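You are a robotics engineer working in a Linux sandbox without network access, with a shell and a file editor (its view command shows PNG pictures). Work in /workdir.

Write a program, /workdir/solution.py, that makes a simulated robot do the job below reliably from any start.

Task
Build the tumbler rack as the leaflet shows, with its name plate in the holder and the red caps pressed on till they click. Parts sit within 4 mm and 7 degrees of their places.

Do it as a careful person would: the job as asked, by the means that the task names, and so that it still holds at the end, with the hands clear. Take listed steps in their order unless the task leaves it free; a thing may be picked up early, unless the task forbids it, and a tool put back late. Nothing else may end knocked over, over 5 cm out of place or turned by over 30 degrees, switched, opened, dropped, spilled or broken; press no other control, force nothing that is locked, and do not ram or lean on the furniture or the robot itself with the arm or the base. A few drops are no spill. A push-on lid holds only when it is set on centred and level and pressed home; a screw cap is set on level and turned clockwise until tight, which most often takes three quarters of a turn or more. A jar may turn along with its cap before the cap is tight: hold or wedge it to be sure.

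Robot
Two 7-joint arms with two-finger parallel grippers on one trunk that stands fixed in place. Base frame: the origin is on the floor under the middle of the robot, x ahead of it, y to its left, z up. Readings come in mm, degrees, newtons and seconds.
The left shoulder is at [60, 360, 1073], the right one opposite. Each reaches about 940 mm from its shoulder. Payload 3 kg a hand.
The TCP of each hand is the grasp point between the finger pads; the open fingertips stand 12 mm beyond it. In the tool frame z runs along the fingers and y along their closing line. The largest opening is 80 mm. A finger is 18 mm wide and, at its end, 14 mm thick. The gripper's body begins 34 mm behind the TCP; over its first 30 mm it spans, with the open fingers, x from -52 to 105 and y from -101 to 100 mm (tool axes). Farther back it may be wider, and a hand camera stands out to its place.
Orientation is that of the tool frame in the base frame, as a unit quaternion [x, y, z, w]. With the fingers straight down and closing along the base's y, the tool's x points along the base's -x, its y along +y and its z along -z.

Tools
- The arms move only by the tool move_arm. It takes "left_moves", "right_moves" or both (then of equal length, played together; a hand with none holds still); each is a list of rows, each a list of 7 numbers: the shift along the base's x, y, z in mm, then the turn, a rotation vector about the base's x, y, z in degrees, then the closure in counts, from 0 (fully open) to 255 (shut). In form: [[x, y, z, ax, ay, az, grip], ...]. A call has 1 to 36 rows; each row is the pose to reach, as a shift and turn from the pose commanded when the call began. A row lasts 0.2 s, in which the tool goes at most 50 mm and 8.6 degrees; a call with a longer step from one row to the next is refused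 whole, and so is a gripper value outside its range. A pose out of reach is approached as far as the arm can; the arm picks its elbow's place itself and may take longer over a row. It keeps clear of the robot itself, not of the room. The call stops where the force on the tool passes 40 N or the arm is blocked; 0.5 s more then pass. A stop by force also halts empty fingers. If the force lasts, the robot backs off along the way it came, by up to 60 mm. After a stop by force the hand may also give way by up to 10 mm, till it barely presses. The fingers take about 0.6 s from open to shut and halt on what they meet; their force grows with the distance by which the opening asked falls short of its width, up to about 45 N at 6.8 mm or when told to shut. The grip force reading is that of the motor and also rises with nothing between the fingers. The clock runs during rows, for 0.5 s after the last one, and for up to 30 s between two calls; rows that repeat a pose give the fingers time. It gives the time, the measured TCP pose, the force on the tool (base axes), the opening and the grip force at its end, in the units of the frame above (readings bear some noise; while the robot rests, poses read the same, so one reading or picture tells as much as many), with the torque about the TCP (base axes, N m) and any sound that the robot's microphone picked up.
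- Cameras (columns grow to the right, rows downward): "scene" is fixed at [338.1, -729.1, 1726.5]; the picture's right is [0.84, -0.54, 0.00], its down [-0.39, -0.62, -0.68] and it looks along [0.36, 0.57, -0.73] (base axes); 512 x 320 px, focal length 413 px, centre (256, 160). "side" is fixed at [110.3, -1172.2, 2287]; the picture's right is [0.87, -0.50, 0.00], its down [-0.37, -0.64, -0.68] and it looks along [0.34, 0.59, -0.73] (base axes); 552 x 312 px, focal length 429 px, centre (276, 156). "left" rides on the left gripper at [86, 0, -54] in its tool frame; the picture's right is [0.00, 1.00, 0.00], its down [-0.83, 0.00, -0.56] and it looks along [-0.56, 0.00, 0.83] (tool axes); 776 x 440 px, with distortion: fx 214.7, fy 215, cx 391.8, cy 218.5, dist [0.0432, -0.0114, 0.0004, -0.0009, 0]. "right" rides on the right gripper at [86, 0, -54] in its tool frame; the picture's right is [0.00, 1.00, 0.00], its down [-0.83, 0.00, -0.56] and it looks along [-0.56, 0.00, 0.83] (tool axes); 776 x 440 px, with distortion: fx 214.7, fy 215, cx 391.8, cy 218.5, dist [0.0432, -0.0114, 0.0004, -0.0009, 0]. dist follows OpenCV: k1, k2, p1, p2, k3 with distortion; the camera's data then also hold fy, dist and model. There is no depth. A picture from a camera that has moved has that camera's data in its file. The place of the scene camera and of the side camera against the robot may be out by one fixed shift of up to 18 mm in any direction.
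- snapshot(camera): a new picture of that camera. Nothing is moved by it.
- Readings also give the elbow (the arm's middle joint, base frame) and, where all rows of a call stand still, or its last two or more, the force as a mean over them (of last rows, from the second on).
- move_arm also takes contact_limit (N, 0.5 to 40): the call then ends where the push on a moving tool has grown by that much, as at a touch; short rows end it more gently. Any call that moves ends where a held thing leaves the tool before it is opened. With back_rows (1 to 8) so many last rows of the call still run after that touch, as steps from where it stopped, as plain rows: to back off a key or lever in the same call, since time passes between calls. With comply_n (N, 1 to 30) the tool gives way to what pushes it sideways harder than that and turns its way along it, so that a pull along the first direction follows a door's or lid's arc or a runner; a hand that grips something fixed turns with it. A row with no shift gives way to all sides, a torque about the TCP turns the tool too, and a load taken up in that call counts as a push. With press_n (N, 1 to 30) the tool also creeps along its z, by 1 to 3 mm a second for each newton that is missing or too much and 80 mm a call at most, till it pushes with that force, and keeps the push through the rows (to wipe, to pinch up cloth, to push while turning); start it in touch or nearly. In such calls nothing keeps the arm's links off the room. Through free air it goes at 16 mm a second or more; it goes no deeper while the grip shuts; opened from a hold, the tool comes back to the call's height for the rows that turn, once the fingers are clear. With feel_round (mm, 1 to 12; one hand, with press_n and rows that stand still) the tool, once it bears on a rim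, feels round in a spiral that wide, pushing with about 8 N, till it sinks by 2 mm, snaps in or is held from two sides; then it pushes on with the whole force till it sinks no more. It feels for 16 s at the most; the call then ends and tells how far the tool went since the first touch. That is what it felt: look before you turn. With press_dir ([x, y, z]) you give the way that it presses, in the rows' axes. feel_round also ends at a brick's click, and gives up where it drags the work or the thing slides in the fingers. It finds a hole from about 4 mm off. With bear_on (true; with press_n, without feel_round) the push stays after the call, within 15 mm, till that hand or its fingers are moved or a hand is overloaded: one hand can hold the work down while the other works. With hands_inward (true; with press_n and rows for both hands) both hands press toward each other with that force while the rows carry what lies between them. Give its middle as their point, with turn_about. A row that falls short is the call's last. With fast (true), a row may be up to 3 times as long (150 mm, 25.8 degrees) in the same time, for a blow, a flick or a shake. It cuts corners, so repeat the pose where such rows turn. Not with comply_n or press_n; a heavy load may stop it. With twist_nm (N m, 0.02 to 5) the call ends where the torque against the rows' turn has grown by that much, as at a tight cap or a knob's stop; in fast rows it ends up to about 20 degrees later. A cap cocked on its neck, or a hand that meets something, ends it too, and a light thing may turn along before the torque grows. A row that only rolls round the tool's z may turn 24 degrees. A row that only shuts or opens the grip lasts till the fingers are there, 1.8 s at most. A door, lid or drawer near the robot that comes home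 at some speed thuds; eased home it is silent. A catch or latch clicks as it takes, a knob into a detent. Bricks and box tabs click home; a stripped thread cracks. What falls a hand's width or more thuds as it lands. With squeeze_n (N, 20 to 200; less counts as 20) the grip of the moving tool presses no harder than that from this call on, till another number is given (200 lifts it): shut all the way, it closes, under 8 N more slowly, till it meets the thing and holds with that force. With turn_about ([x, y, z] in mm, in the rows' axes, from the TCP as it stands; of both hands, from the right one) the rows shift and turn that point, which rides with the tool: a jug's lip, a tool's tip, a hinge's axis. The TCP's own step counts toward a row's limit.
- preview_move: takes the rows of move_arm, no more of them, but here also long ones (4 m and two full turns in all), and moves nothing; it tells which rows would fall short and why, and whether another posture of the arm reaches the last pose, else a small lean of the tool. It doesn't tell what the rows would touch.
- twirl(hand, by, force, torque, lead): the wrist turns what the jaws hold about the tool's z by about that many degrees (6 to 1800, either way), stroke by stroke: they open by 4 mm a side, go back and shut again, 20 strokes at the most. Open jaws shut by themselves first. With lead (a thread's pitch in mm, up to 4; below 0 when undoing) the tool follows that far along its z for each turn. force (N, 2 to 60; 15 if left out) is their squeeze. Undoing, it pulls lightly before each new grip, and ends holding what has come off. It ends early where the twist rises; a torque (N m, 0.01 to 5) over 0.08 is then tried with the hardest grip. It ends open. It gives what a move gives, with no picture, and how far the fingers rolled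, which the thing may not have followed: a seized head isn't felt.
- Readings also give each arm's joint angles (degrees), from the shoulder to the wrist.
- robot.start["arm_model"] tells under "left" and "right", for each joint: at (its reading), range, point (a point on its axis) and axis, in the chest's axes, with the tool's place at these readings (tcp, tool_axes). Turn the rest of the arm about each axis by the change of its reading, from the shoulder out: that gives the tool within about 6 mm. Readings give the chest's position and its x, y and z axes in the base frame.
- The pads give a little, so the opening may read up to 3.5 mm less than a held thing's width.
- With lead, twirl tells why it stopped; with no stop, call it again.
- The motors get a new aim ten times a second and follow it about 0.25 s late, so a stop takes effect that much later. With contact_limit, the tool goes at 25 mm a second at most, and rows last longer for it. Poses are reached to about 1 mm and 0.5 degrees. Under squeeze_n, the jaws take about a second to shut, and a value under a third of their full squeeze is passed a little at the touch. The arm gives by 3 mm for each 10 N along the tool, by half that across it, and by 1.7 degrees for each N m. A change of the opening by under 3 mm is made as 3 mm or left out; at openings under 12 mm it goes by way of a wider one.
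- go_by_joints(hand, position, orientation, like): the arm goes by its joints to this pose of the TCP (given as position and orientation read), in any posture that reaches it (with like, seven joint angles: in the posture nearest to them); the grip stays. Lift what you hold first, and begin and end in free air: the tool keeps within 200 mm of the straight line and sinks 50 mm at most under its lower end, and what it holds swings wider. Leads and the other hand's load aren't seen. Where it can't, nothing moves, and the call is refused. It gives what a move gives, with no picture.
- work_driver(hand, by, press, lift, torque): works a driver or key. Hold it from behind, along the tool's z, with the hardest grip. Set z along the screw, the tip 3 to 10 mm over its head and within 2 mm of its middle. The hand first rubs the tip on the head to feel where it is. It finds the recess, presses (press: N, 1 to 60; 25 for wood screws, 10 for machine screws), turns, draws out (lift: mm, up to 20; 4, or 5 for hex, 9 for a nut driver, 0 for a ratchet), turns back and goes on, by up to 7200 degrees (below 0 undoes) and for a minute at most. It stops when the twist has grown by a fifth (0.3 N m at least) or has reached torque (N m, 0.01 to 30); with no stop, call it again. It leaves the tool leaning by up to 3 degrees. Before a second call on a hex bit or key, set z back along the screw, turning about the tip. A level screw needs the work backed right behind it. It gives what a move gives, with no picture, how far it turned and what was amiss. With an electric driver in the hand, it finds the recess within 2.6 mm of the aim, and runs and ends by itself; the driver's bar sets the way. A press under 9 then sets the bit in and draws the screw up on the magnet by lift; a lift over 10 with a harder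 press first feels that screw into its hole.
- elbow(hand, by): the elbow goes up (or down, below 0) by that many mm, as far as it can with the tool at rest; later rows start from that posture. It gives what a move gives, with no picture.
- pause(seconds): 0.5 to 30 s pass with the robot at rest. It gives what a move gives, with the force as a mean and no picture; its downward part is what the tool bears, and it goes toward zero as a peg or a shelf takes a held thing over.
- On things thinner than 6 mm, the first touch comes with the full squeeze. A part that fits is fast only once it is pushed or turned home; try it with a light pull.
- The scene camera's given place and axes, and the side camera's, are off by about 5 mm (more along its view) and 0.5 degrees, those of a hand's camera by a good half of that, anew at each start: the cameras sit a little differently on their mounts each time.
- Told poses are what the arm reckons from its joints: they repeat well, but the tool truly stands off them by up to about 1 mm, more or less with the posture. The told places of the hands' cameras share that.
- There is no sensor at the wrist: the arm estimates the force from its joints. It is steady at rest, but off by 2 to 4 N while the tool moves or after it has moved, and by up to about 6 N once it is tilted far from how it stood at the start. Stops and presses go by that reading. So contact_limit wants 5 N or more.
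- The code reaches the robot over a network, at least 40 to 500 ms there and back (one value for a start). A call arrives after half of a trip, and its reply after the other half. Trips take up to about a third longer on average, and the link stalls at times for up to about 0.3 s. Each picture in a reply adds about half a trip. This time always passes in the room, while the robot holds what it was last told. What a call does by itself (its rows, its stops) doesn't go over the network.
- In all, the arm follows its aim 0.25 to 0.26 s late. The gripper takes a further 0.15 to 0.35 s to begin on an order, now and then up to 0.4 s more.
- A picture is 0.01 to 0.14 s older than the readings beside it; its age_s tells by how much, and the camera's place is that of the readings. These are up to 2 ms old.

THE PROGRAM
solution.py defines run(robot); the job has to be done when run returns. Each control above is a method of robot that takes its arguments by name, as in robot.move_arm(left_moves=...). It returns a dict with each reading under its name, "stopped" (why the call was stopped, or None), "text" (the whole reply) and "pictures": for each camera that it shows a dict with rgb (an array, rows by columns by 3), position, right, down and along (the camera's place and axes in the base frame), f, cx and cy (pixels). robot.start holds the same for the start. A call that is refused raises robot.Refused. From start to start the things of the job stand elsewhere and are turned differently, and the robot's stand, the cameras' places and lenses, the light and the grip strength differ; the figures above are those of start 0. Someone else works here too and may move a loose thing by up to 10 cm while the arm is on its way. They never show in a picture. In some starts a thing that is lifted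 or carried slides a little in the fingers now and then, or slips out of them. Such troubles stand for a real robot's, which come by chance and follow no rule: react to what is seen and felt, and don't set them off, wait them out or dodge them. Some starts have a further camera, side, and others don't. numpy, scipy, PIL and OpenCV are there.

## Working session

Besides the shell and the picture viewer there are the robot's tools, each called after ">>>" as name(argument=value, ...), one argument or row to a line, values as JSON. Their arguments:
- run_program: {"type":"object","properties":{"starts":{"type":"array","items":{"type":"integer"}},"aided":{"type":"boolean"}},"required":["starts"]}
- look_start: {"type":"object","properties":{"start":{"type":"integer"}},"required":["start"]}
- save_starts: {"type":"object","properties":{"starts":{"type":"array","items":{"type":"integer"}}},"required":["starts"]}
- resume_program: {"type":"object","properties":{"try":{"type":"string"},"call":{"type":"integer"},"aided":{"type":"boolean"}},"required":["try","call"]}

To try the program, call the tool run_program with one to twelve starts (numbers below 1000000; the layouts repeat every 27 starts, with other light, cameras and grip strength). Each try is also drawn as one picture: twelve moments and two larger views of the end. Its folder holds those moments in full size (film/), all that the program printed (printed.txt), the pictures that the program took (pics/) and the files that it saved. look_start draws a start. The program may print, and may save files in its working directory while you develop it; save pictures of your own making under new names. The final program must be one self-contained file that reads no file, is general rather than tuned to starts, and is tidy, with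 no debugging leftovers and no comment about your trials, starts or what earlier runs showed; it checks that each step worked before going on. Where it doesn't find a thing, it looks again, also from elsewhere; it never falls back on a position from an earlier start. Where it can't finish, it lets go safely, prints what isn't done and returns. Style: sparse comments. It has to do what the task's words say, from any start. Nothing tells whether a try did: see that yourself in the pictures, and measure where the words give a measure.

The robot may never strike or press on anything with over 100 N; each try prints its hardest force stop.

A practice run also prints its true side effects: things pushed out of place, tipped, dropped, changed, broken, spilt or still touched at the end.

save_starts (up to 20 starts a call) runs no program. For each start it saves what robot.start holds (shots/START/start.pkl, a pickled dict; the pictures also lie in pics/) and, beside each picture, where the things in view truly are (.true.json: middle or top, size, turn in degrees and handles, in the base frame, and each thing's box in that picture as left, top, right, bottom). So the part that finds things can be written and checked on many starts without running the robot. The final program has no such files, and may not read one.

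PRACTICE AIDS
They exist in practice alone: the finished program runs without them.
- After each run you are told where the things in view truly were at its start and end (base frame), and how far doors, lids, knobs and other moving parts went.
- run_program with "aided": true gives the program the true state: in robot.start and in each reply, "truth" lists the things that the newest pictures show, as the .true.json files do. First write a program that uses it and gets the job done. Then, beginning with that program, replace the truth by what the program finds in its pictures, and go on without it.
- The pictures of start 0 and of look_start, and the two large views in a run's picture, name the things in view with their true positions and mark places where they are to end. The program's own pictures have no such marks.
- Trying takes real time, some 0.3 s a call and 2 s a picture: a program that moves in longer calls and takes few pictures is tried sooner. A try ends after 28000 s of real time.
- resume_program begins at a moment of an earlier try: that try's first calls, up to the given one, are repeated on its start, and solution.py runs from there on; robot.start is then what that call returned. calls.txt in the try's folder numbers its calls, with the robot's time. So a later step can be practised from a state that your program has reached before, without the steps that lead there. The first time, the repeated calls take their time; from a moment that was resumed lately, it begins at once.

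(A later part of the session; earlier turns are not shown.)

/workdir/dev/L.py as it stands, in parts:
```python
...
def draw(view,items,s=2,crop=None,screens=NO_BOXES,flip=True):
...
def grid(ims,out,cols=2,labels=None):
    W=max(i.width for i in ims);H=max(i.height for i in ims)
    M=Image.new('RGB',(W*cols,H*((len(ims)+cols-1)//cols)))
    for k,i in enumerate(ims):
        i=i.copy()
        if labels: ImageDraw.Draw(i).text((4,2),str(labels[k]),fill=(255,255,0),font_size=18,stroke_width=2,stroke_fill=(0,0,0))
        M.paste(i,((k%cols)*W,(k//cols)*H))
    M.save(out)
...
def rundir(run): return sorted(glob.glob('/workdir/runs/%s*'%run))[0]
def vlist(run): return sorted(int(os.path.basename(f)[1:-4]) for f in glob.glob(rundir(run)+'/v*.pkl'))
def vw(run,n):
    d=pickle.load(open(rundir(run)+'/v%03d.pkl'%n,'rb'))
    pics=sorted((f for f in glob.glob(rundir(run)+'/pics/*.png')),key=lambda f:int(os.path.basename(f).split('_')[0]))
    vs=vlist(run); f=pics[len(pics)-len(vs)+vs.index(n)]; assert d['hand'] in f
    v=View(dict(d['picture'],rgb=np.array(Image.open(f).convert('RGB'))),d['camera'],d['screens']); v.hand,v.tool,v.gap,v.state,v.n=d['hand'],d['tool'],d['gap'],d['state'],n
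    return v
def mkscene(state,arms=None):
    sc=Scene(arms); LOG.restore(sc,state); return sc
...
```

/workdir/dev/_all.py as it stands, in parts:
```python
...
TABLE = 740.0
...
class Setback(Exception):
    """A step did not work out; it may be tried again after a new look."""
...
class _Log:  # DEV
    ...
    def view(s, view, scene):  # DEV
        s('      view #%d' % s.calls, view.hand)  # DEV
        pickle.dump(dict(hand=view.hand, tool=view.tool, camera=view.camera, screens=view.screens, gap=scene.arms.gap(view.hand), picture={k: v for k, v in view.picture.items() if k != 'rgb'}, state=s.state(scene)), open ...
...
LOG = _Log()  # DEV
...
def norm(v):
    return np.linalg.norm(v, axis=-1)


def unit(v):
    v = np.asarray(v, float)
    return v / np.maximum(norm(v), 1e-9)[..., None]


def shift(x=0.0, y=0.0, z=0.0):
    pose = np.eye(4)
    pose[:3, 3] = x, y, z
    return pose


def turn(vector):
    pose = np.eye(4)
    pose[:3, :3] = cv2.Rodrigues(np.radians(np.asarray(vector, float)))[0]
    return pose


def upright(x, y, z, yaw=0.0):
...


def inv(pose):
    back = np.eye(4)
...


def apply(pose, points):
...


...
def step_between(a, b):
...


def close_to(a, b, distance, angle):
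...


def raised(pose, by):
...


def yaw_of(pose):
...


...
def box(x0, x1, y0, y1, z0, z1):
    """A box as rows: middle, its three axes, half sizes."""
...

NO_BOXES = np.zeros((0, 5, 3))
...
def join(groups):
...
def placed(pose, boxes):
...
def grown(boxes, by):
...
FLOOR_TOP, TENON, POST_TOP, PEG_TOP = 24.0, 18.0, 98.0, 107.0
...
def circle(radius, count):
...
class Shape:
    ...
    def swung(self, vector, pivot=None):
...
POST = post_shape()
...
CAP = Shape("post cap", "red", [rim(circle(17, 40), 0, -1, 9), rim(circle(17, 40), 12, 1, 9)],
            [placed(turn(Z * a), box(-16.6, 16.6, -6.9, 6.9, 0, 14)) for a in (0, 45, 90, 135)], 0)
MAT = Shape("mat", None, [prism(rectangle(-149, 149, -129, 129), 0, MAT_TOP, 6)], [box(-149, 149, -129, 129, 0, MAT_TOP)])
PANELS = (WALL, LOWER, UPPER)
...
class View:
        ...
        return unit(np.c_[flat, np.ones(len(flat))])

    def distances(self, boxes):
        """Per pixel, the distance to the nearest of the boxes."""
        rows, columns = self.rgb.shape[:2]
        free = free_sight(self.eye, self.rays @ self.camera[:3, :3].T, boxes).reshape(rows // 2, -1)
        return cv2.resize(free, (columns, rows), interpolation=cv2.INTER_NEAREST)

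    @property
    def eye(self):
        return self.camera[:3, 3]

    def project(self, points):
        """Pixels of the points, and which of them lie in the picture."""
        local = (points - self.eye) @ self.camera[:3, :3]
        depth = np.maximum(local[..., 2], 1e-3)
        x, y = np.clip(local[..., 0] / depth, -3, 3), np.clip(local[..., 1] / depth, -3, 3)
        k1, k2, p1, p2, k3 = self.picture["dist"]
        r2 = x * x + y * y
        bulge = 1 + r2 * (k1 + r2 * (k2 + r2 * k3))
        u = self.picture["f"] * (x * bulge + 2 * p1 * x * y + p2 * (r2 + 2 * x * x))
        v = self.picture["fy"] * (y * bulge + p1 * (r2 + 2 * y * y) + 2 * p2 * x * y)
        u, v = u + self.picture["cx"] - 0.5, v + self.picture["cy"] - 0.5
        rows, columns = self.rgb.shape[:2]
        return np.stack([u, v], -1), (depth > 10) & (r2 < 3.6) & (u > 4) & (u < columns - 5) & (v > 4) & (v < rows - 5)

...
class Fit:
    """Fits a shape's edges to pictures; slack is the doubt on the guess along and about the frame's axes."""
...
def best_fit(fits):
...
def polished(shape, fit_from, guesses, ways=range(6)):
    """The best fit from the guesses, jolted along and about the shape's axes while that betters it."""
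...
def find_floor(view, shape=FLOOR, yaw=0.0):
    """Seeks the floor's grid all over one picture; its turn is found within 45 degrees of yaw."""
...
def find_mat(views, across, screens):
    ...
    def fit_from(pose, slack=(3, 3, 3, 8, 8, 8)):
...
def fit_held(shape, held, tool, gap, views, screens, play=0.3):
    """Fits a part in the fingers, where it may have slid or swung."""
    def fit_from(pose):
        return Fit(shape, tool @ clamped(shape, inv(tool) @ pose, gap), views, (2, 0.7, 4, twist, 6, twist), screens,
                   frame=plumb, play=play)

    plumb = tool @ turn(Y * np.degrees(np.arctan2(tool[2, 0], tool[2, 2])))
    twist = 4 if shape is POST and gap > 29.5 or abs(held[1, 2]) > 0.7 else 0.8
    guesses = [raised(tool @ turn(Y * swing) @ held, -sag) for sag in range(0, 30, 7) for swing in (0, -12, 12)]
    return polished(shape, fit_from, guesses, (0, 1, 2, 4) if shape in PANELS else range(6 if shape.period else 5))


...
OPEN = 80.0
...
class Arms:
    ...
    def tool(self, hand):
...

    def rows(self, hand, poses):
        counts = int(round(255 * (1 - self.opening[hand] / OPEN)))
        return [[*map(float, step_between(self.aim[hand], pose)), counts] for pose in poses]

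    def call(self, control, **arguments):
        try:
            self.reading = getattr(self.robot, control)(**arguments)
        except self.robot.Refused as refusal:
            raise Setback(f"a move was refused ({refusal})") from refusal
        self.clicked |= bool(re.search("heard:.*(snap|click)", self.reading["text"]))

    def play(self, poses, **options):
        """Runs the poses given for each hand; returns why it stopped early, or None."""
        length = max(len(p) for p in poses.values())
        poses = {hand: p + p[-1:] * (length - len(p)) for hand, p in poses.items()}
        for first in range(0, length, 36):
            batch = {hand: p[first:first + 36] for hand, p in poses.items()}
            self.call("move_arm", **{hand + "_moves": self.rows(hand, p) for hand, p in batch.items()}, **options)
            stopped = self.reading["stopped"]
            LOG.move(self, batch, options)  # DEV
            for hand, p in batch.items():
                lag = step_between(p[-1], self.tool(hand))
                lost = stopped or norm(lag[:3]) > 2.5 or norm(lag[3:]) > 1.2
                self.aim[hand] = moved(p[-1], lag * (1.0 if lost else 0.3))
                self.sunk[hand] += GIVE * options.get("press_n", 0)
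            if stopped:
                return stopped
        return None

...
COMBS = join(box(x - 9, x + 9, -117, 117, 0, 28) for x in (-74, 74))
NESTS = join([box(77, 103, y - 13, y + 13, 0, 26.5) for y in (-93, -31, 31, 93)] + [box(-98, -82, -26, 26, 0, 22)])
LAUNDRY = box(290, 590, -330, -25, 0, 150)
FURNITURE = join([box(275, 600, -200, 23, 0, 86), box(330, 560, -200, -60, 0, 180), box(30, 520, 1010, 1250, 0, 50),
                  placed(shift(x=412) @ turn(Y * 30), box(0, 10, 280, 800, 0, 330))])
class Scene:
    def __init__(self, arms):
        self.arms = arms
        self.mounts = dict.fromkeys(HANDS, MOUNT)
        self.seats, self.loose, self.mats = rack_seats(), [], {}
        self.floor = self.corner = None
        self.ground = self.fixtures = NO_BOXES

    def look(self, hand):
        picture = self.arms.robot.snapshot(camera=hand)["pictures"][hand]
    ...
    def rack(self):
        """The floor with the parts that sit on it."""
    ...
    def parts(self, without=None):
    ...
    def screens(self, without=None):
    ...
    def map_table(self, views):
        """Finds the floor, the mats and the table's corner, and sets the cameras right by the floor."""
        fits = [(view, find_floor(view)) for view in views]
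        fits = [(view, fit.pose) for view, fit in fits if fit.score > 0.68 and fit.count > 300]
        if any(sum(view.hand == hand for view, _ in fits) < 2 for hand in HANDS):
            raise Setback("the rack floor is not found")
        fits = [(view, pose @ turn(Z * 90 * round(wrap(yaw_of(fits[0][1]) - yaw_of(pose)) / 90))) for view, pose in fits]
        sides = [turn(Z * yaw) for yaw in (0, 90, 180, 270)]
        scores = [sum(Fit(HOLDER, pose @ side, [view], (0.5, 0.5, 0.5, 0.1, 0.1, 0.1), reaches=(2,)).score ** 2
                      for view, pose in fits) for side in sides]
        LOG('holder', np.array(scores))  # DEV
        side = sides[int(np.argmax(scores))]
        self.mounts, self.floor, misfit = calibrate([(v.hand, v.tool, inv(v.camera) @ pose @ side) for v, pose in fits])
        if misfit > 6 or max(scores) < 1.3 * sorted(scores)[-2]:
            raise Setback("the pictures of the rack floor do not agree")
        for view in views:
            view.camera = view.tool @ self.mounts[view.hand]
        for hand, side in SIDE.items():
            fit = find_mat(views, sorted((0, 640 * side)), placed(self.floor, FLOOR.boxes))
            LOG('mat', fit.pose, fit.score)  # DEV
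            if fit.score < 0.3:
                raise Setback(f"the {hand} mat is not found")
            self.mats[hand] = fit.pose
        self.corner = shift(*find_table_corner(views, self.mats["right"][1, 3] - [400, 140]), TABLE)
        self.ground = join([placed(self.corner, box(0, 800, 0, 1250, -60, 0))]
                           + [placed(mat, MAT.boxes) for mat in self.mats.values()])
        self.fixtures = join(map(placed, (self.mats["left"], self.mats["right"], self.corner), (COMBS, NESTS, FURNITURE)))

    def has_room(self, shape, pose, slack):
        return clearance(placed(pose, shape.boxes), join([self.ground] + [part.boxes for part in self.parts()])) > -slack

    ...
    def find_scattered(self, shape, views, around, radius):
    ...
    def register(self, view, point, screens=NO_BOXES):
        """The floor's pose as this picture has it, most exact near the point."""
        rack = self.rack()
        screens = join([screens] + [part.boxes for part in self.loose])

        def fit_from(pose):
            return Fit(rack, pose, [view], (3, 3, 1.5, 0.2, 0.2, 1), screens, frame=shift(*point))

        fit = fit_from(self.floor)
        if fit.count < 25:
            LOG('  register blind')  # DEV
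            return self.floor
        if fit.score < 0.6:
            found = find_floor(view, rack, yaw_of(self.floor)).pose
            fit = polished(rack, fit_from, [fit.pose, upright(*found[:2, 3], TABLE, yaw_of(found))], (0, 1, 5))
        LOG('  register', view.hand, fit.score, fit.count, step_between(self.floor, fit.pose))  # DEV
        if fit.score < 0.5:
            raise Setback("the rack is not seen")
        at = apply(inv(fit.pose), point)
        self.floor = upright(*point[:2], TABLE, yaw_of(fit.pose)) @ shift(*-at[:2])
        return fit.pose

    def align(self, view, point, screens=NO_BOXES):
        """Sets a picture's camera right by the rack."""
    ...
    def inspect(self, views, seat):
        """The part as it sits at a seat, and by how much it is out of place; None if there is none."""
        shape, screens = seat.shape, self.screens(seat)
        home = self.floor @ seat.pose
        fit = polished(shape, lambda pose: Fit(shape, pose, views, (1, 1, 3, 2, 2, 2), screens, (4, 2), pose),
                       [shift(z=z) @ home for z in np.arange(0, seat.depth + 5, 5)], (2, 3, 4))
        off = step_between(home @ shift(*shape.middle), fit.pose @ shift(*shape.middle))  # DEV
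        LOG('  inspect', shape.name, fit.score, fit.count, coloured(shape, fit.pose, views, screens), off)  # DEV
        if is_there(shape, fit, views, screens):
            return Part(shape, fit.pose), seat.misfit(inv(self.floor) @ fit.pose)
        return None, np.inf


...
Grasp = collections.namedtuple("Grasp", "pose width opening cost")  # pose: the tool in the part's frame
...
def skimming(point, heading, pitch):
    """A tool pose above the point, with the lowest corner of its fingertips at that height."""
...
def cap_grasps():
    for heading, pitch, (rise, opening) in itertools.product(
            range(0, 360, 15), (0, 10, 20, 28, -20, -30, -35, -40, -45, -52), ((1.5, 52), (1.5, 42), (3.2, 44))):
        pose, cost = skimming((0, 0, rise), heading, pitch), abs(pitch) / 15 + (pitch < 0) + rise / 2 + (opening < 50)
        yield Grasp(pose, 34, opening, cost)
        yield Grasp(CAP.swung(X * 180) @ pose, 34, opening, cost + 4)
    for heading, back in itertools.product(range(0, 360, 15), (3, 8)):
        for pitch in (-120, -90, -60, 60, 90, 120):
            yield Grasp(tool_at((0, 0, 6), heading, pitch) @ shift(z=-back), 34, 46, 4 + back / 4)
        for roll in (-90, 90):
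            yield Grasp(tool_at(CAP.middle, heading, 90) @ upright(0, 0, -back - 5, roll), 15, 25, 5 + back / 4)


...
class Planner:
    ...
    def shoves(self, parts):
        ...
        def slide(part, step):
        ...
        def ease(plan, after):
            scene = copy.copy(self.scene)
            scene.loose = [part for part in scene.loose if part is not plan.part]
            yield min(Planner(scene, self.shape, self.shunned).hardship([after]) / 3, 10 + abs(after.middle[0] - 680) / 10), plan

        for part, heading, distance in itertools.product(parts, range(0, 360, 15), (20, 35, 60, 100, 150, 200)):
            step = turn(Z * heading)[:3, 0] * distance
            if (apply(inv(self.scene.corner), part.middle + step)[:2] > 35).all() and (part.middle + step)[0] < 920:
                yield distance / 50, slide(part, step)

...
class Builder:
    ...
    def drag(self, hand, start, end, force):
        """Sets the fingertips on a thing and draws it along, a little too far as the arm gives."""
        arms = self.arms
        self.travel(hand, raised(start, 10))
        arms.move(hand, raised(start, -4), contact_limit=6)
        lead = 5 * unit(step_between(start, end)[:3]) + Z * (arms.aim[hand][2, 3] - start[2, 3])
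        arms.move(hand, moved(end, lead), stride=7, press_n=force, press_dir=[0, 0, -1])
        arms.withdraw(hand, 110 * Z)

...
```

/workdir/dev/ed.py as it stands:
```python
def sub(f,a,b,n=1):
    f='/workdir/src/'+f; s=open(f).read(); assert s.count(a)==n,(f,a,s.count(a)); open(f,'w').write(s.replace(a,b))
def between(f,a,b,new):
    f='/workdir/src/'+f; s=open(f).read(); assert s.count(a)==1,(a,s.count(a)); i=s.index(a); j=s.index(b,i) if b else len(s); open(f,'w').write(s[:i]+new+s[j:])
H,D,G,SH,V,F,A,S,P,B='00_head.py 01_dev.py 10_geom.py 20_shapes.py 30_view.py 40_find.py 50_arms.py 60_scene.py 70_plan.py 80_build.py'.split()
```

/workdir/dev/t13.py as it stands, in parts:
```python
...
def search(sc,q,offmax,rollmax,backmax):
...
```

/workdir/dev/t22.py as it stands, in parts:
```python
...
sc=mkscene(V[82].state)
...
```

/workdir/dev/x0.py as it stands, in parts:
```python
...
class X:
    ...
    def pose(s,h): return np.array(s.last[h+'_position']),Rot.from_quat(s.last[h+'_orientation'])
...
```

View /workdir/v/a.png

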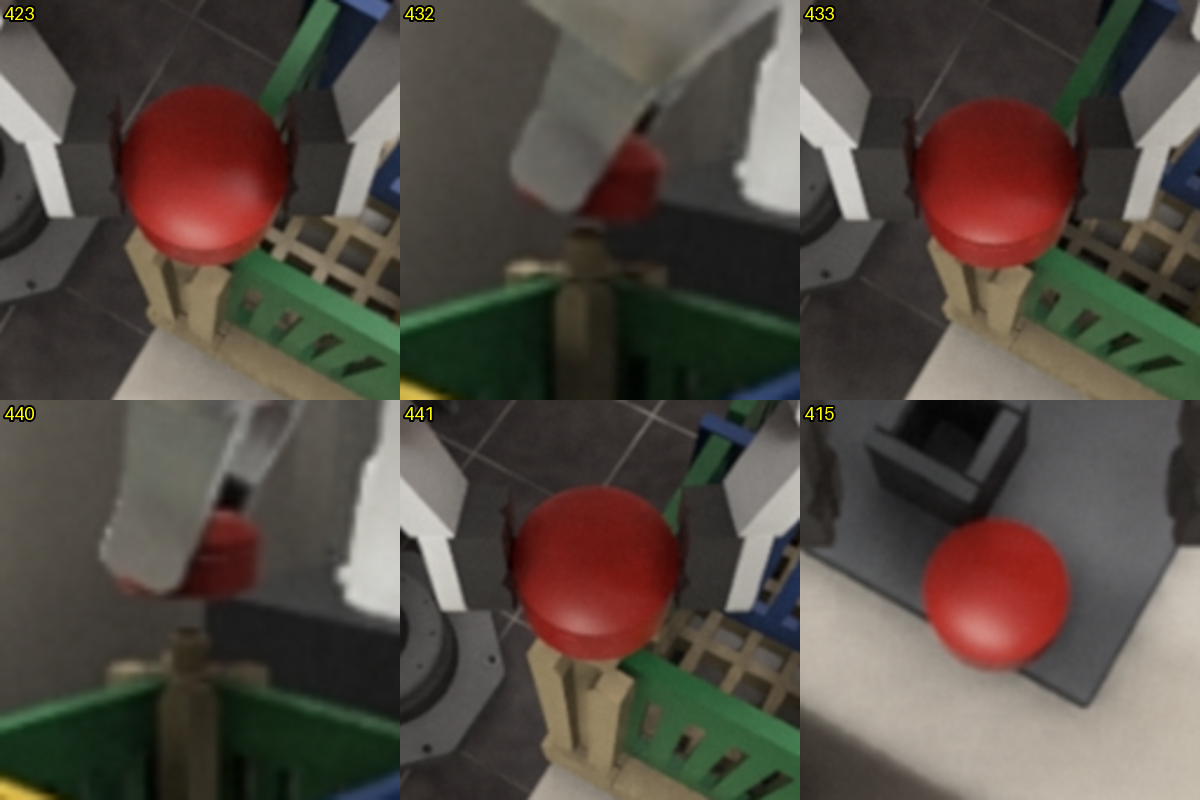

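```bash
cd /workdir; for r in 022_start48 022_start32; do awk '/PLAN post cap/{f=1} f' runs/$r/log.txt | grep -e "view #" -e lowered -e confirm -e "held" -e register| sed 's/  */ /g' | cut -c1-60 | head -44 | tr '\n' ';' | sed 's/view #[0-9]* [a-z]*; confirm[^;]*;/\n/g'; echo; done
```

```text
 
 view #348 right; register right 0.53 339 [ 0.5 -0.7 1. -0.3 -0.3 -0.1]; held 0.82 [81.9] 28 [-0.6 0.2 -0.3 -0.1 -0.6 0.1] [1.3 0.4 ; lowered [ 0.7 0.2 8.1 0.2 -0.3 -0.3]; view #357 left; view #358 right; register left 0.65 1168 [ 1.8 0. -0.2 0.2 -0.1 -0.1]; register right 0.53 348 [-0.5 0.2 0.5 -0.1 -0. 0.2]; held 0.77 [62.5 89.1] 52 [-0.3 -0. -0. -0.1 -0.5 0. ] [0.9 ; lowered [ 0.7 0.6 1.2 0.2 -0.8 -0.2]; 
 view #376 right; register right 0.63 536 [ 1.3 -0.3 0.1 0.1 -0.1 -0.2]; held 0.87 [87.] 29 [ 0. 0.3 -0.5 -0. 0.5 -0. ] [1.6 0.3 1.7; lowered [ 0.6 -0. 1.8 0. -0.7 0. ]; 
 view #394 right; register right 0.69 815 [-0.5 -0.1 0.8 -0.1 -0. 0.1]; held 0.86 [86.] 26 [-0.4 0.4 -0.2 0. -2.3 0. ] [1.7 0.3 1.7; lowered [ 0.6 0.4 1.5 -0.1 -0.3 -0.1]; view #407 right; view #409 right; view #411 right; register right 0.67 465 [ 1.1 1. -0. 0. -0. -0. ]; 
 view #423 right; register right 0.66 881 [-2.2 -0.1 0.3 -0. 0. 0.1]; held 0.89 [89.] 26 [ 3.3 0.4 -3.5 -0. -1.5 0. ] [0.5 0.3 1.; lowered [ 0.2 0.3 11.5 -0.1 0.1 0. ]; view #432 left; view #433 right; register left 0.71 1278 [ 2.5 -0.1 0.8 -0.1 -0. -0. ]; register right 0.64 849 [-2.1 -0.4 0.2 0. -0. -0.1]; held 0.84 [80.9 86.9] 53 [-3.1 -0. 3.5 -0. 10.3 -0. ] [0.4 ; view #440 left; view #441 right; register left 0.70 1287 [ 1.8 0. 1.1 -0.1 -0.1 0. ]; register right 0.68 929 [-1.6 -0.3 0.1 0. 0.1 -0. ]; held 0.71 [56.4 82.4] 51 [-0.5 -0.1 0.1 -0. -1.1 -0. ] [0.4;
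 
 view #324 right; register right 0.62 174 [-0.6 0.2 -0.4 0.1 -0.2 -0. ]; held 0.94 [93.5] 21 [-1.2 -0.1 0.6 -0.9 -1.7 0.9] [0.4 0.3 ; lowered [ 0.4 0.7 5.8 -0. -0.1 -0.1]; 
 view #343 right; register right 0.67 789 [ 0.7 0.4 -0.3 0.1 -0. 0. ]; held 0.74 [73.6] 29 [-0.4 -0.1 -0.6 0. -1.5 -0. ] [1.7 0.3 ; lowered [ 1.8 0.2 7.6 0.5 -0.4 -0.3]; view #352 left; view #353 right; register left 0.73 1312 [-0.3 -0.6 0.9 0.1 0.2 0. ]; register right 0.67 799 [-0.2 1.2 -0.5 0. -0. -0.1]; held 0.73 [74.8 72. ] 50 [-0.4 -0.1 0.6 0.3 1.3 2.3] [0.7 0; lowered [-0.1 0.5 6.7 0.2 -0. 0. ]; 
 view #371 right; register right 0.62 546 [-1.1 -1.4 -0.7 0.1 0.4 -0.1]; held 0.94 [94.3] 26 [ 0.1 -0.1 -0.1 0.1 -1.4 0. ] [1.5 0.3 ; lowered [ 1.1 0.6 1.1 -0.1 -0.1 0.4]; view #384 right; view #386 right; view #388 right; register right 0.75 561 [ 0.5 -0.1 -0.4 -0.2 0.1 0.1]; view #390 right; view #392 right; register right 0.75 561 [ 0. 0. -0.4 -0.2 0. -0. ]; view #394 left; view #397 right; view #399 right; register right 0.75 1912 [-0.3 0.2 0.2 -0.1 0.1 0.1]; view #402 left; view #404 left; view #406 left; view #408 left; view #410 left; view #412 left; register right 0.75 1912 [ 0. -0. 0.3 -0.1 0.1 -0. ]; view #414 right; view #416 right;
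```

```bash
cd /workdir/dev; cat > t30.py <<'E'
from L import *
ims=[]
for run,groups in (('022_start48',[(348,),(357,358),(376,),(394,),(423,),(432,433),(440,441)]),('022_start32',[(324,),(343,),(352,353),(371,)])):
  for g in groups:
    V=[vw(run,n) for n in g]; sc=mkscene(V[-1].state); tool=V[-1].tool
    seat=min((s for s in sc.seats if s.shape is CAP),key=lambda s:norm(apply(sc.floor,s.middle)-tool[:3,3]))
    post=min((s for s in sc.seats if s.shape is POST),key=lambda s:norm(s.middle-seat.middle))
    point=apply(sc.floor,seat.pose[:3,3])+9*Z; cap=grown(placed(shift(*tool[:3,3]-15.5*Z),CAP.boxes),3)
    floors=[sc.register(v,point,cap) for v in V]
    for v,f in zip(V,floors): v.camera=floors[-1]@inv(f)@v.camera
    home=floors[-1]@post.pose; scr=join([sc.screens(post),cap])
    fit=Fit(POST,home,V,(1,1,.2,.8,.8,2),scr,(3,2,2),home@shift(z=POST_TOP))
    print(run,g,'%.2f'%fit.score,fit.count,apply(fit.pose,PEG_TOP*Z)-apply(home,PEG_TOP*Z),fit.doubt[:3],'nominal',apply(home,PEG_TOP*Z)[:2],'peg',apply(fit.pose,PEG_TOP*Z)[:2])
    (u,w),_=V[-1].project(point); ims.append(draw(V[-1],[(POST,fit.pose)],2.4,(u-70,w-90,u+70,w+50),scr))
grid(ims,'/workdir/v/a.png',4)
E
python3 t30.py | grep -v register
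```

```text
022_start48 (348,) 0.63 90 [ 0.4  -0.53 -0.05] [0.49 0.51 0.19] nominal [785.87 120.14] peg [786.26 119.61]
022_start48 (357, 358) 0.76 226 [ 0.1  -0.2  -0.08] [0.33 0.35 0.17] nominal [786.82 120.2 ] peg [786.91 120.  ]
022_start48 (376,) 0.82 74 [-0.23  0.49 -0.01] [0.42 0.36 0.2 ] nominal [ 790.43 -116.66] peg [ 790.21 -116.17]
022_start48 (394,) 0.76 84 [0.01 0.15 0.  ] [0.44 0.39 0.19] nominal [551.6  117.08] peg [551.61 117.23]
022_start48 (423,) 0.61 38 [-0.17 -0.12  0.  ] [0.48 0.53 0.2 ] nominal [ 553.17 -118.13] peg [ 552.99 -118.24]
022_start48 (432, 433) 0.71 92 [ 0.36  0.19 -0.02] [0.35 0.41 0.19] nominal [ 553.32 -118.38] peg [ 553.68 -118.18]
022_start48 (440, 441) 0.73 159 [ 0.26  0.2  -0.02] [0.32 0.37 0.18] nominal [ 553.51 -118.53] peg [ 553.78 -118.33]
022_start32 (324,) 0.00 0 [-0.  0.  0.] [1.  1.  0.2] nominal [818.89 122.79] peg [818.89 122.79]
022_start32 (343,) 0.87 111 [-0.21  0.03  0.03] [0.4  0.38 0.19] nominal [ 828.35 -112.81] peg [ 828.14 -112.78]
022_start32 (352, 353) 0.79 185 [-0.1   0.15  0.  ] [0.32 0.32 0.17] nominal [ 827.99 -112.54] peg [ 827.89 -112.39]
022_start32 (371,) 0.86 75 [ 0.06 -0.25 -0.01] [0.41 0.36 0.2 ] nominal [583.5  113.44] peg [583.56 113.19]
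```

View /workdir/v/a.png

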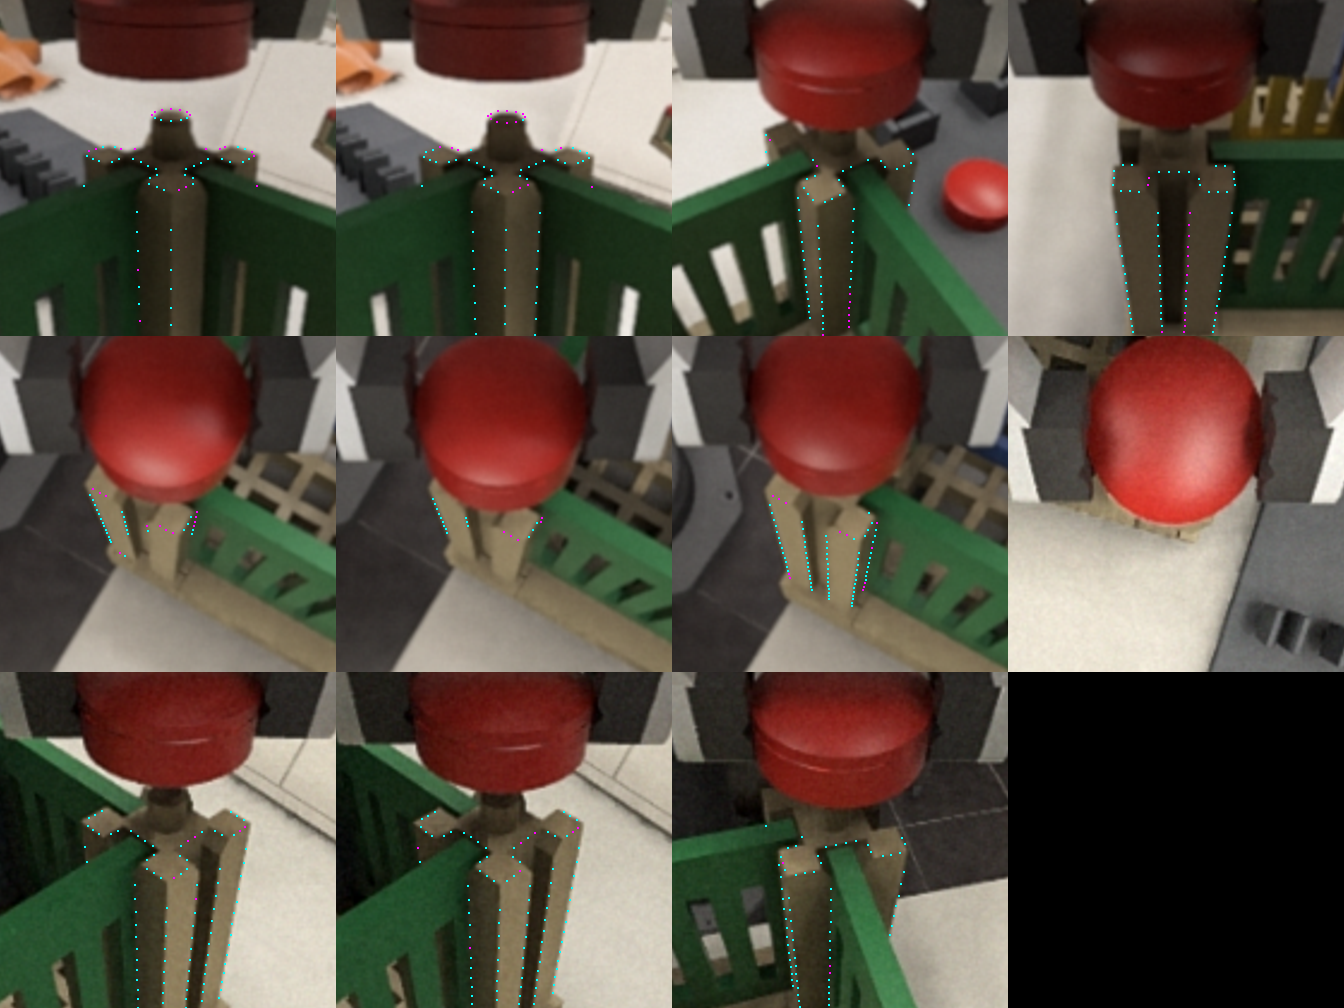

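```bash
cd /workdir/dev; cat > t31.py <<'E'
from L import *
ims=[]; rng=np.random.default_rng(0)
for run,ns in (('022_start48',[348,357,376,423]),('022_start32',[324,371])):
  for n in ns:
    v=vw(run,n); sc=mkscene(v.state); tool=v.tool; rack=sc.rack()
    cap=grown(placed(shift(*tool[:3,3]-15.5*Z),CAP.boxes),3); point=tool[:3,3]-27*Z
    ff=lambda p:Fit(rack,p,[v],(3,3,1.5,.2,.2,1),cap,frame=shift(*point))
    f=ff(sc.floor)
    print(run,n,'%.2f'%f.score,f.count,[np.round(sorted([ff(shift(*turn(Z*a)[:2,0]*d)@sc.floor).score for a in range(0,360,45)])[-3:],2) for d in (3,6,12,30,60)])
    ims.append(draw(v,[(rack,f.pose)],1,None,cap))
grid(ims,'/workdir/v/a.png',2)
E
python3 t31.py
```

```text
022_start48 348 0.53 339 [array([0.49, 0.54, 0.55]), array([0.26, 0.29, 0.31]), array([0.22, 0.23, 0.27]), array([0.16, 0.2 , 0.2 ]), array([0.17, 0.18, 0.21])]
022_start48 357 0.66 1042 [array([0.66, 0.66, 0.66]), array([0.51, 0.65, 0.66]), array([0.44, 0.45, 0.51]), array([0.32, 0.32, 0.39]), array([0.3 , 0.35, 0.41])]
022_start48 376 0.63 533 [array([0.62, 0.63, 0.63]), array([0.31, 0.31, 0.33]), array([0.22, 0.25, 0.26]), array([0.22, 0.22, 0.22]), array([0.2 , 0.24, 0.29])]
022_start48 423 0.65 885 [array([0.66, 0.66, 0.66]), array([0.32, 0.34, 0.39]), array([0.26, 0.31, 0.37]), array([0.26, 0.3 , 0.33]), array([0.24, 0.28, 0.29])]
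022_start32 324 0.57 174 [array([0.63, 0.63, 0.64]), array([0.34, 0.5 , 0.57]), array([0.35, 0.42, 0.44]), array([0.35, 0.36, 0.49]), array([0.28, 0.38, 0.48])]
022_start32 371 0.62 542 [array([0.62, 0.62, 0.63]), array([0.28, 0.32, 0.36]), array([0.3 , 0.32, 0.35]), array([0.24, 0.25, 0.3 ]), array([0.17, 0.2 , 0.24])]
```

View /workdir/v/a.png

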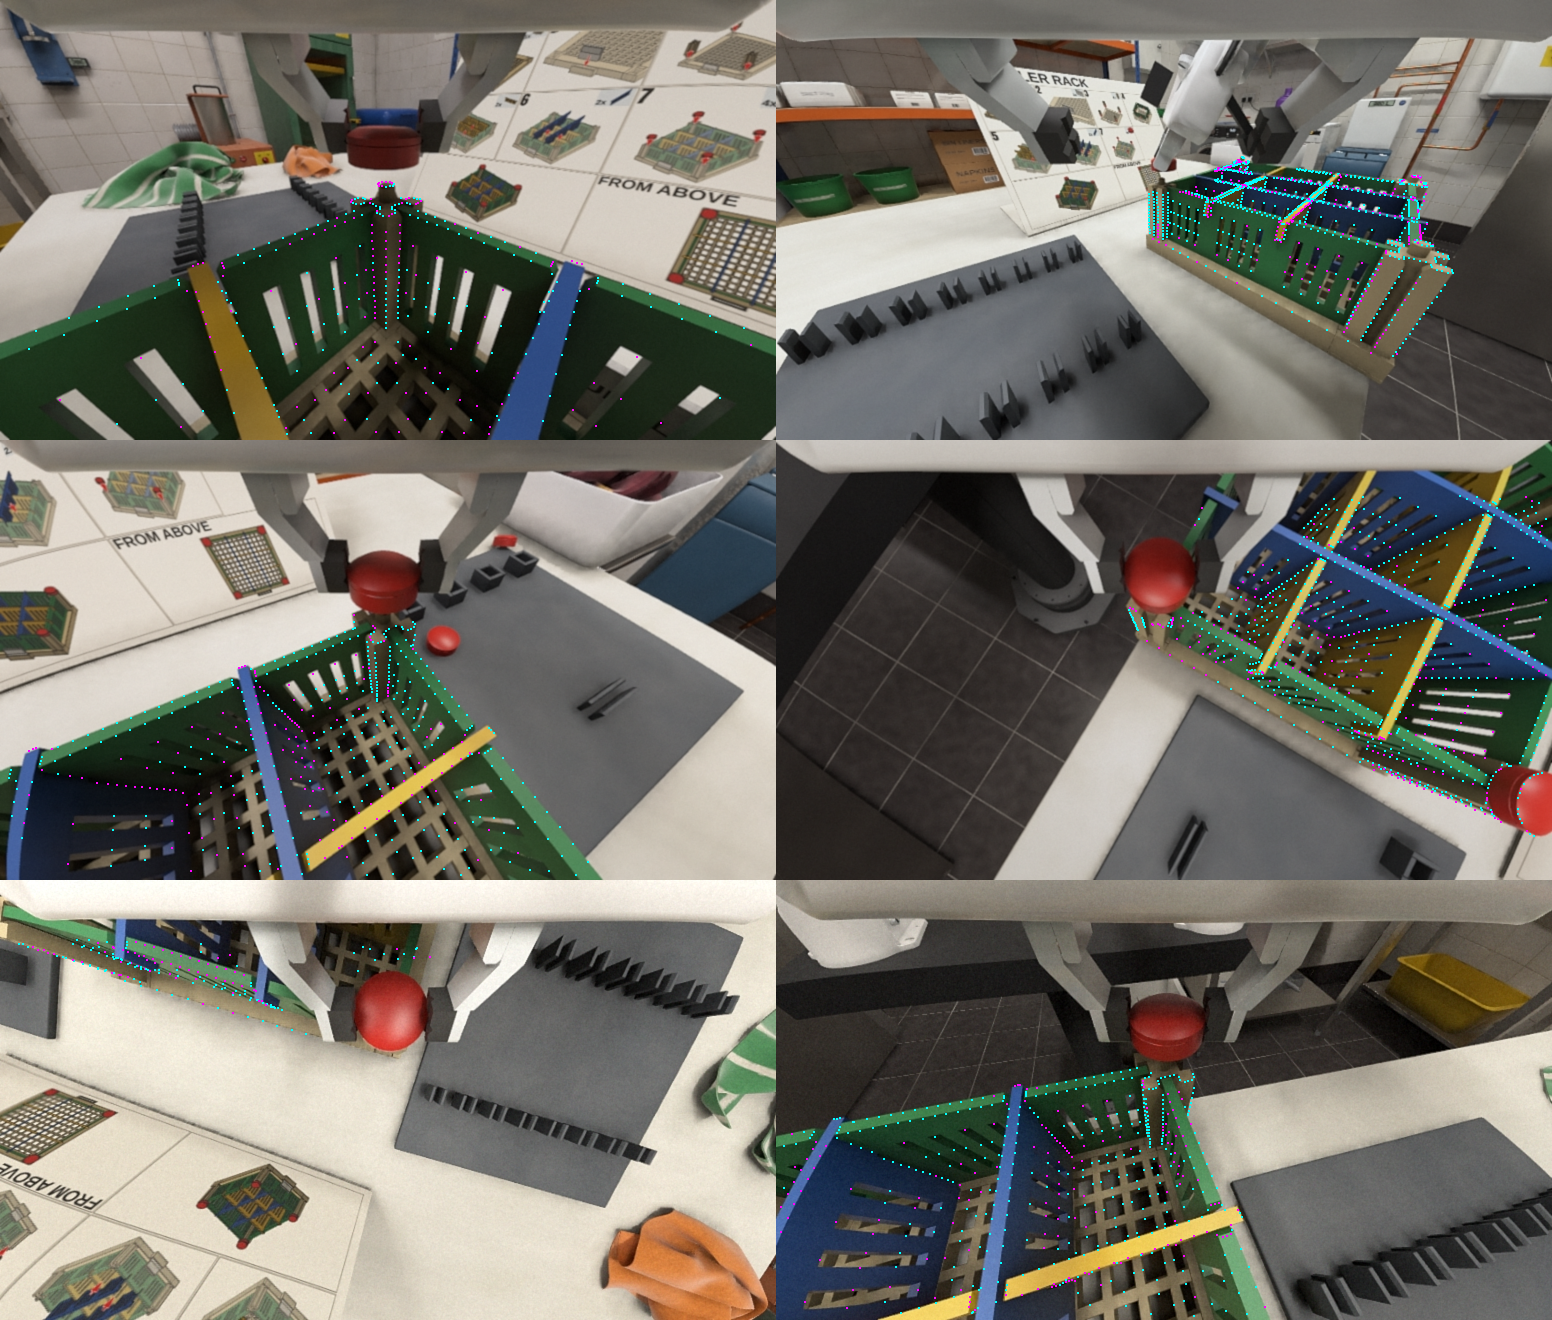

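```bash
cd /workdir/dev && python3 - <<'E'
from ed import *
between(S,'        if fit.score < 0.6:\n            found = find_floor','        at = apply(inv(fit.pose), point)','''        enough = 0.62
        if fit.score < enough:
            enough = np.clip(1.55 * np.median([fit_from(shift(*off) @ self.floor).score for off in circle(14, 5)]), 0.42, enough)
            fit = best_fit([fit] + [fit_from(shift(*off) @ self.floor) for off in circle(2, 4)])
        if fit.score < enough:
            found = find_floor(view, rack, yaw_of(self.floor)).pose
            fit = polished(rack, fit_from, [fit.pose, upright(*found[:2, 3], TABLE, yaw_of(found))], (0, 1, 5))
            enough = max(enough, 0.52)
        LOG('  register', view.hand, fit.score, enough, fit.count, step_between(self.floor, fit.pose))  # DEV
        if fit.score < enough:
            raise Setback("the rack is not seen")
''')
between(S,'        shape, screens = seat.shape, self.screens(seat)','        off = step_between(home','''        def fit_from(pose, slack=(1, 1, 3, 2, 2, 2)):
            return Fit(shape, pose, views, slack, screens, (4, 2), pose)

        shape, screens, home = seat.shape, self.screens(seat), self.floor @ seat.pose
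        seated = best_fit(fit_from(home @ shift(y=y), (1, 1, 0.5, 1, 0.4, 1)) for y in (0, -1, 1))
        fit = polished(shape, fit_from, [raised(home, z) for z in np.arange(0, seat.depth + 5, 5)], (2, 3, 4))
        LOG('  seated', seated.score, 'free', fit.score, step_between(home, fit.pose))  # DEV
        fit = seated if seated.score > fit.score - 0.12 else fit
''')
sub(S,'''        self.ground = self.fixtures = NO_BOXES

''','''
    @property
    def ground(self):
        return join([placed(self.corner, TABLE_TOP)] + [placed(mat, MAT.boxes) for mat in self.mats.values()])

    @property
    def fixtures(self):
        return join(map(placed, (self.mats["left"], self.mats["right"], self.corner), (COMBS, NESTS, FURNITURE)))

''')
sub(S,'LAUNDRY = box','TABLE_TOP = box(0, 800, 0, 1250, -60, 0)\nLAUNDRY = box')
between(S,'        self.ground = join([placed(self.corner, box(0, 800','    def has_room','''
    def follow_mats(self, views):
        """Notes where a mat now lies if it has been pushed."""
        screens = join(part.boxes for part in self.parts())
        for hand, mat in self.mats.items():
            known = Fit(MAT, mat, views, (1, 1, 0.1, 0.01, 0.01, 0.3), screens, (2,))
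            found = find_mat(views, mat[1, 3] + [-260, 260], screens)
            LOG('  mat', hand, known.score, known.count, found.score, step_between(mat, found.pose))  # DEV
            if min(known.count, found.count) > 150 and found.score > known.score + 0.1 and close_to(found.pose, mat, 120, 20):
                self.mats[hand] = found.pose

''')
between(P,'    for heading, pitch, (rise, opening) in itertools.product(','    for heading, back in','''    for heading, pitch, (rise, opening) in itertools.product(
            range(0, 360, 15), (0, 10, 20, 28, 38, -20, -30, -35, -40, -45, -52), ((1.5, 52), (1.5, 42), (3.2, 44))):
        cost = abs(pitch) / 15 + (pitch < 0) + rise / 2 + (opening < 50)
        yield Grasp(CAP.swung(X * 180) @ skimming((0, 0, rise), heading, pitch), 34, opening, cost + 4)
        for back in (0, 3.5, 6.5) if abs(pitch) > 25 and opening > 42 else (0,):
            yield Grasp(turn(Z * heading) @ skimming((-back * np.sign(pitch), 0, rise), 0, pitch), 34, opening, cost + back ** 2 / 16)
''')
sub(P,'yield distance / 50, slide(part, step)','yield distance / (12 if self.shape is CAP else 50), slide(part, step)')
sub(B,'lead = 5 * unit','lead = force / 3 * unit')
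between(A,'    def rows(self, hand, poses):','    def call(self','''    def rows(self, hand, poses):
        counts = int(round(255 * (1 - self.opening[hand] / OPEN)))
        rows, spin = [], np.zeros(3)
        for pose in poses:
            step = step_between(self.aim[hand], pose)
            spin = min(step[3:], step[3:] - 360 * unit(step[3:]), key=lambda same, last=spin: norm(same - last))
            rows.append([*map(float, step[:3]), *map(float, spin), counts])
        return rows

''')
sub(A,'''        for first in range(0, length, 36):
            batch = {hand: p[first:first + 36] for hand, p in poses.items()}
''','''        size = 36 if all(close_to(self.aim[hand], pose, np.inf, 160) for hand, p in poses.items() for pose in p) else 20
        for first in range(0, length, size):
            batch = {hand: p[first:first + size] for hand, p in poses.items()}
''')
sub(F,'''    return polished(shape, fit_from, guesses, (0, 1, 2, 4) if shape in PANELS else range(6 if shape.period else 5))''',
'''    still = fit_from(tool @ held)
    slid = polished(shape, fit_from, guesses, (0, 1, 2, 4) if shape in PANELS else range(6 if shape.period else 5))
    LOG('  still', still.score, 'slid', slid.score)  # DEV
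    return still if (slid.score - still.score) * slid.count < 3 else slid''')
E
sed -i 's/^    sc.fixtures = join(map(placed, (sc.mats.*; return sc/    return sc/' t12.py; sed -i '/^sc.fixtures/d' t22.py
export OMP_NUM_THREADS=1 OPENBLAS_NUM_THREADS=1; (timeout 280 python3 t28.py 5 10 12 20 1 4 > /tmp/a.txt 2>&1 & sleep 1; timeout 280 python3 t28.py 21 22 19 23 18 6 > /tmp/b.txt 2>&1; wait); cat /tmp/a.txt /tmp/b.txt
cat > t32.py <<'E'
from L import *
LOG.file=sys.stdout
V=[vw('022_start32',n) for n in (384,386,388)]; sc=mkscene(V[-1].state); t=time.time(); sc.follow_mats(V); print(time.time()-t)
sc.find_scattered(CAP,V,np.array([900,-380,750]),230)
V=[vw('022_start48',n) for n in (407,409,411)]; sc=mkscene(V[-1].state); sc.follow_mats(V)
ns=[n for n in vlist('022_start32') if 174<n<183]; V=[vw('022_start32',n) for n in ns]; sc=mkscene(V[-1].state); sc.follow_mats(V)
# inspect
import re
for run in ('022_start48','022_start32'):
    L=open(rundir(run)+'/log.txt').read().split('\n')
    for i,l in enumerate(L):
        if 'inspect' in l and 'view #' in L[i-2] and 'lowered' in L[i-5]:
            v=vw(run,int(re.search(r'#(\d+)',L[i-2])[1])); sc=mkscene(v.state)
            seat=min((s for s in sc.seats if not s.filled and s.shape.name in l),key=lambda s:norm((apply(sc.floor,s.middle)-v.tool[:3,3])[:2]))
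            LOG.file=open('/dev/null','w'); sc.align(v,apply(sc.floor,seat.middle),placed(sc.floor,seat.boxes)); out=[]
            p0=seat.pose
            for dz in (0,-6,-12,-30):
                seat.pose=raised(p0,dz); out.append(sc.inspect([v],seat)[1])
            print(run,v.n,seat.shape.name,np.array(out))
E
python3 t32.py
```

```text
L5 [ 941. -378.] t11 pick 12.8 [ -0. -34. 181.] r7 clr 4.5 6.8 | 36 pushers shove 8.2 to [ 904. -378.] [ -0. -38.   0.] r10 clr 13.0 1s
L10 [ 937. -424.] t15 pick 13.1 [ -8. -37. 172.] r8 clr 0.9 5.5 | 51 pushers shove 8.2 to [ 916. -419.] [-19. -33. 150.] r12 clr 14.6 1s
L12 [ 922. -266.] t0 pick 5.3 [  1. -28.   1.] r7 clr 20.2 1.8 | 182 pushers shove 6.0 to [ 905. -276.] [  0. -38.  15.] r23 clr 14.1 1s
L12 [ 923. -377.] t17 pick inf | 11 pushers shove 8.7 to [ 906. -365.] [-15. -27.  90.] r13 clr 9.8 4s
L20 [ 930. -331.] t19 pick inf | 86 pushers shove 7.4 to [ 910. -321.] [-19. -33. 150.] r10 clr 10.9 2s
L1 [ 920. -391.] t0 pick 9.2 [-19. -30. 148.] r17 clr 3.0 1.9 | 87 pushers shove 6.9 to [ 901. -396.] [-19. -33. 120.] r17 clr 13.9 2s
L4 [ 929. -298.] t0 pick 6.2 [ -0. -28.  -0.] r7 clr 18.0 2.1 | 170 pushers shove 6.4 to [ 919. -280.] [ -0. -38.   0.] r20 clr 22.9 1s
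L21 [ 762. -422.] t20 pick 2.1 [ 11.  -6. -72.] r107 clr 24.0 1.9 0s
L21 [ 924. -413.] t26 pick inf | 37 pushers shove 7.6 to [ 908. -397.] [-19. -33. 105.] r14 clr 16.9 3s
L22 [ 853. -469.] t26 pick 5.6 [-15. -22. 114.] r63 clr 9.7 0.5 | 427 pushers shove 4.4 to [ 836. -455.] [ -8. -13. 105.] r33 clr 13.5 2s
L19 [ 929. -365.] t0 pick inf | 13 pushers shove 9.1 to [ 894. -365.] [-19. -33. 105.] r9 clr 13.2 3s
L23 [ 934. -438.] t15 pick 12.1 [ -7. -36. 170.] r9 clr 2.0 2.1 | 74 pushers shove 6.7 to [ 912. -438.] [ -0. -38.   0.] r13 clr 20.0 1s
L18 [ 912. -443.] t0 pick 7.0 [-25. -25. 135.] r12 clr 6.7 2.3 | 122 pushers shove 6.3 to [ 912. -423.] [-19. -33. 120.] r24 clr 14.9 3s
L6 [ 919. -420.] t0 pick 5.4 [-14. -24. -29.] r7 clr 11.5 1.8 | 211 pushers shove 6.1 to [ 905. -406.] [-19. -33. -30.] r23 clr 11.3 2s
  mat left 0.84 223 0.85 [-0.44 -1.96 -0.   -0.   -0.   -0.06]
  mat right 0.28 418 0.92 [-33.8    2.34   0.19   0.    -0.    -1.4 ]
0.8636107444763184
  found post cap [ 902.01 -379.    745.7 ] yaw 2.3 tilt 13.7 0.86 74 0.88 0
  mat left 0.80 154 0.81 [ 1.79  1.63 -0.18 -0.   -0.    0.14]
  mat right 0.82 593 0.83 [ 1.17 -0.18  0.12  0.    0.   -0.03]
  mat left 0.84 376 0.84 [-0.09  0.66  0.1  -0.   -0.   -0.02]
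  mat right 0.81 128 0.85 [-0.81  3.01  0.05  0.   -0.   -0.36]
022_start48 40 name plate [ 1.23  5.66 11.53   inf]
022_start48 58 corner post [0.9  5.71 1.24  inf]
022_start48 75 corner post [ 0.16  5.96 11.92 30.07]
022_start48 92 corner post [ 0.5   6.35 12.25 30.2 ]
022_start48 109 corner post [ 0.61  6.18 11.12 21.01]
022_start48 131 rack wall [ 0.6   0.56 12.44 30.57]
022_start48 152 rack wall [ 0.75  8.84 12.91 32.9 ]
022_start48 176 rack wall [ 0.99 10.74 17.16 35.01]
022_start48 200 rack wall [ 1.4   9.62 14.13 31.81]
022_start48 221 lower divider [ 1.78  8.61 13.   32.48]
022_start48 245 lower divider [ 0.82 19.17 23.41 41.06]
022_start48 269 lower divider [ 1.18  6.92 12.8  31.02]
022_start48 290 lower divider [ 1.06  8.37 13.04 32.25]
022_start48 311 upper divider [ 1.38  0.95 17.43 31.74]
022_start48 332 upper divider [ 1.5  11.26 17.05 37.19]
022_start32 47 name plate [ 0.25  0.21 12.94 29.85]
022_start32 65 corner post [ 0.34  0.61 10.53 30.12]
022_start32 82 corner post [ 0.23  5.88 11.88 30.  ]
022_start32 104 corner post [ 0.49  6.31 12.21 30.51]
022_start32 121 corner post [ 0.51  6.65 11.49 29.51]
022_start32 142 rack wall [ 1.19  6.9  12.85 30.95]
022_start32 163 rack wall [ 1.4   6.34 12.26 30.41]
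022_start32 200 rack wall [ 1.46  6.57 12.5  30.66]
022_start32 221 rack wall [ 1.06  6.79 12.72 30.86]
022_start32 242 lower divider [ 0.96  7.02 13.   30.64]
022_start32 263 lower divider [ 1.37  6.79 12.71 33.94]
022_start32 287 upper divider [ 1.41  1.46 15.23 33.86]
022_start32 311 upper divider [ 0.63  7.88 14.93 31.84]
```

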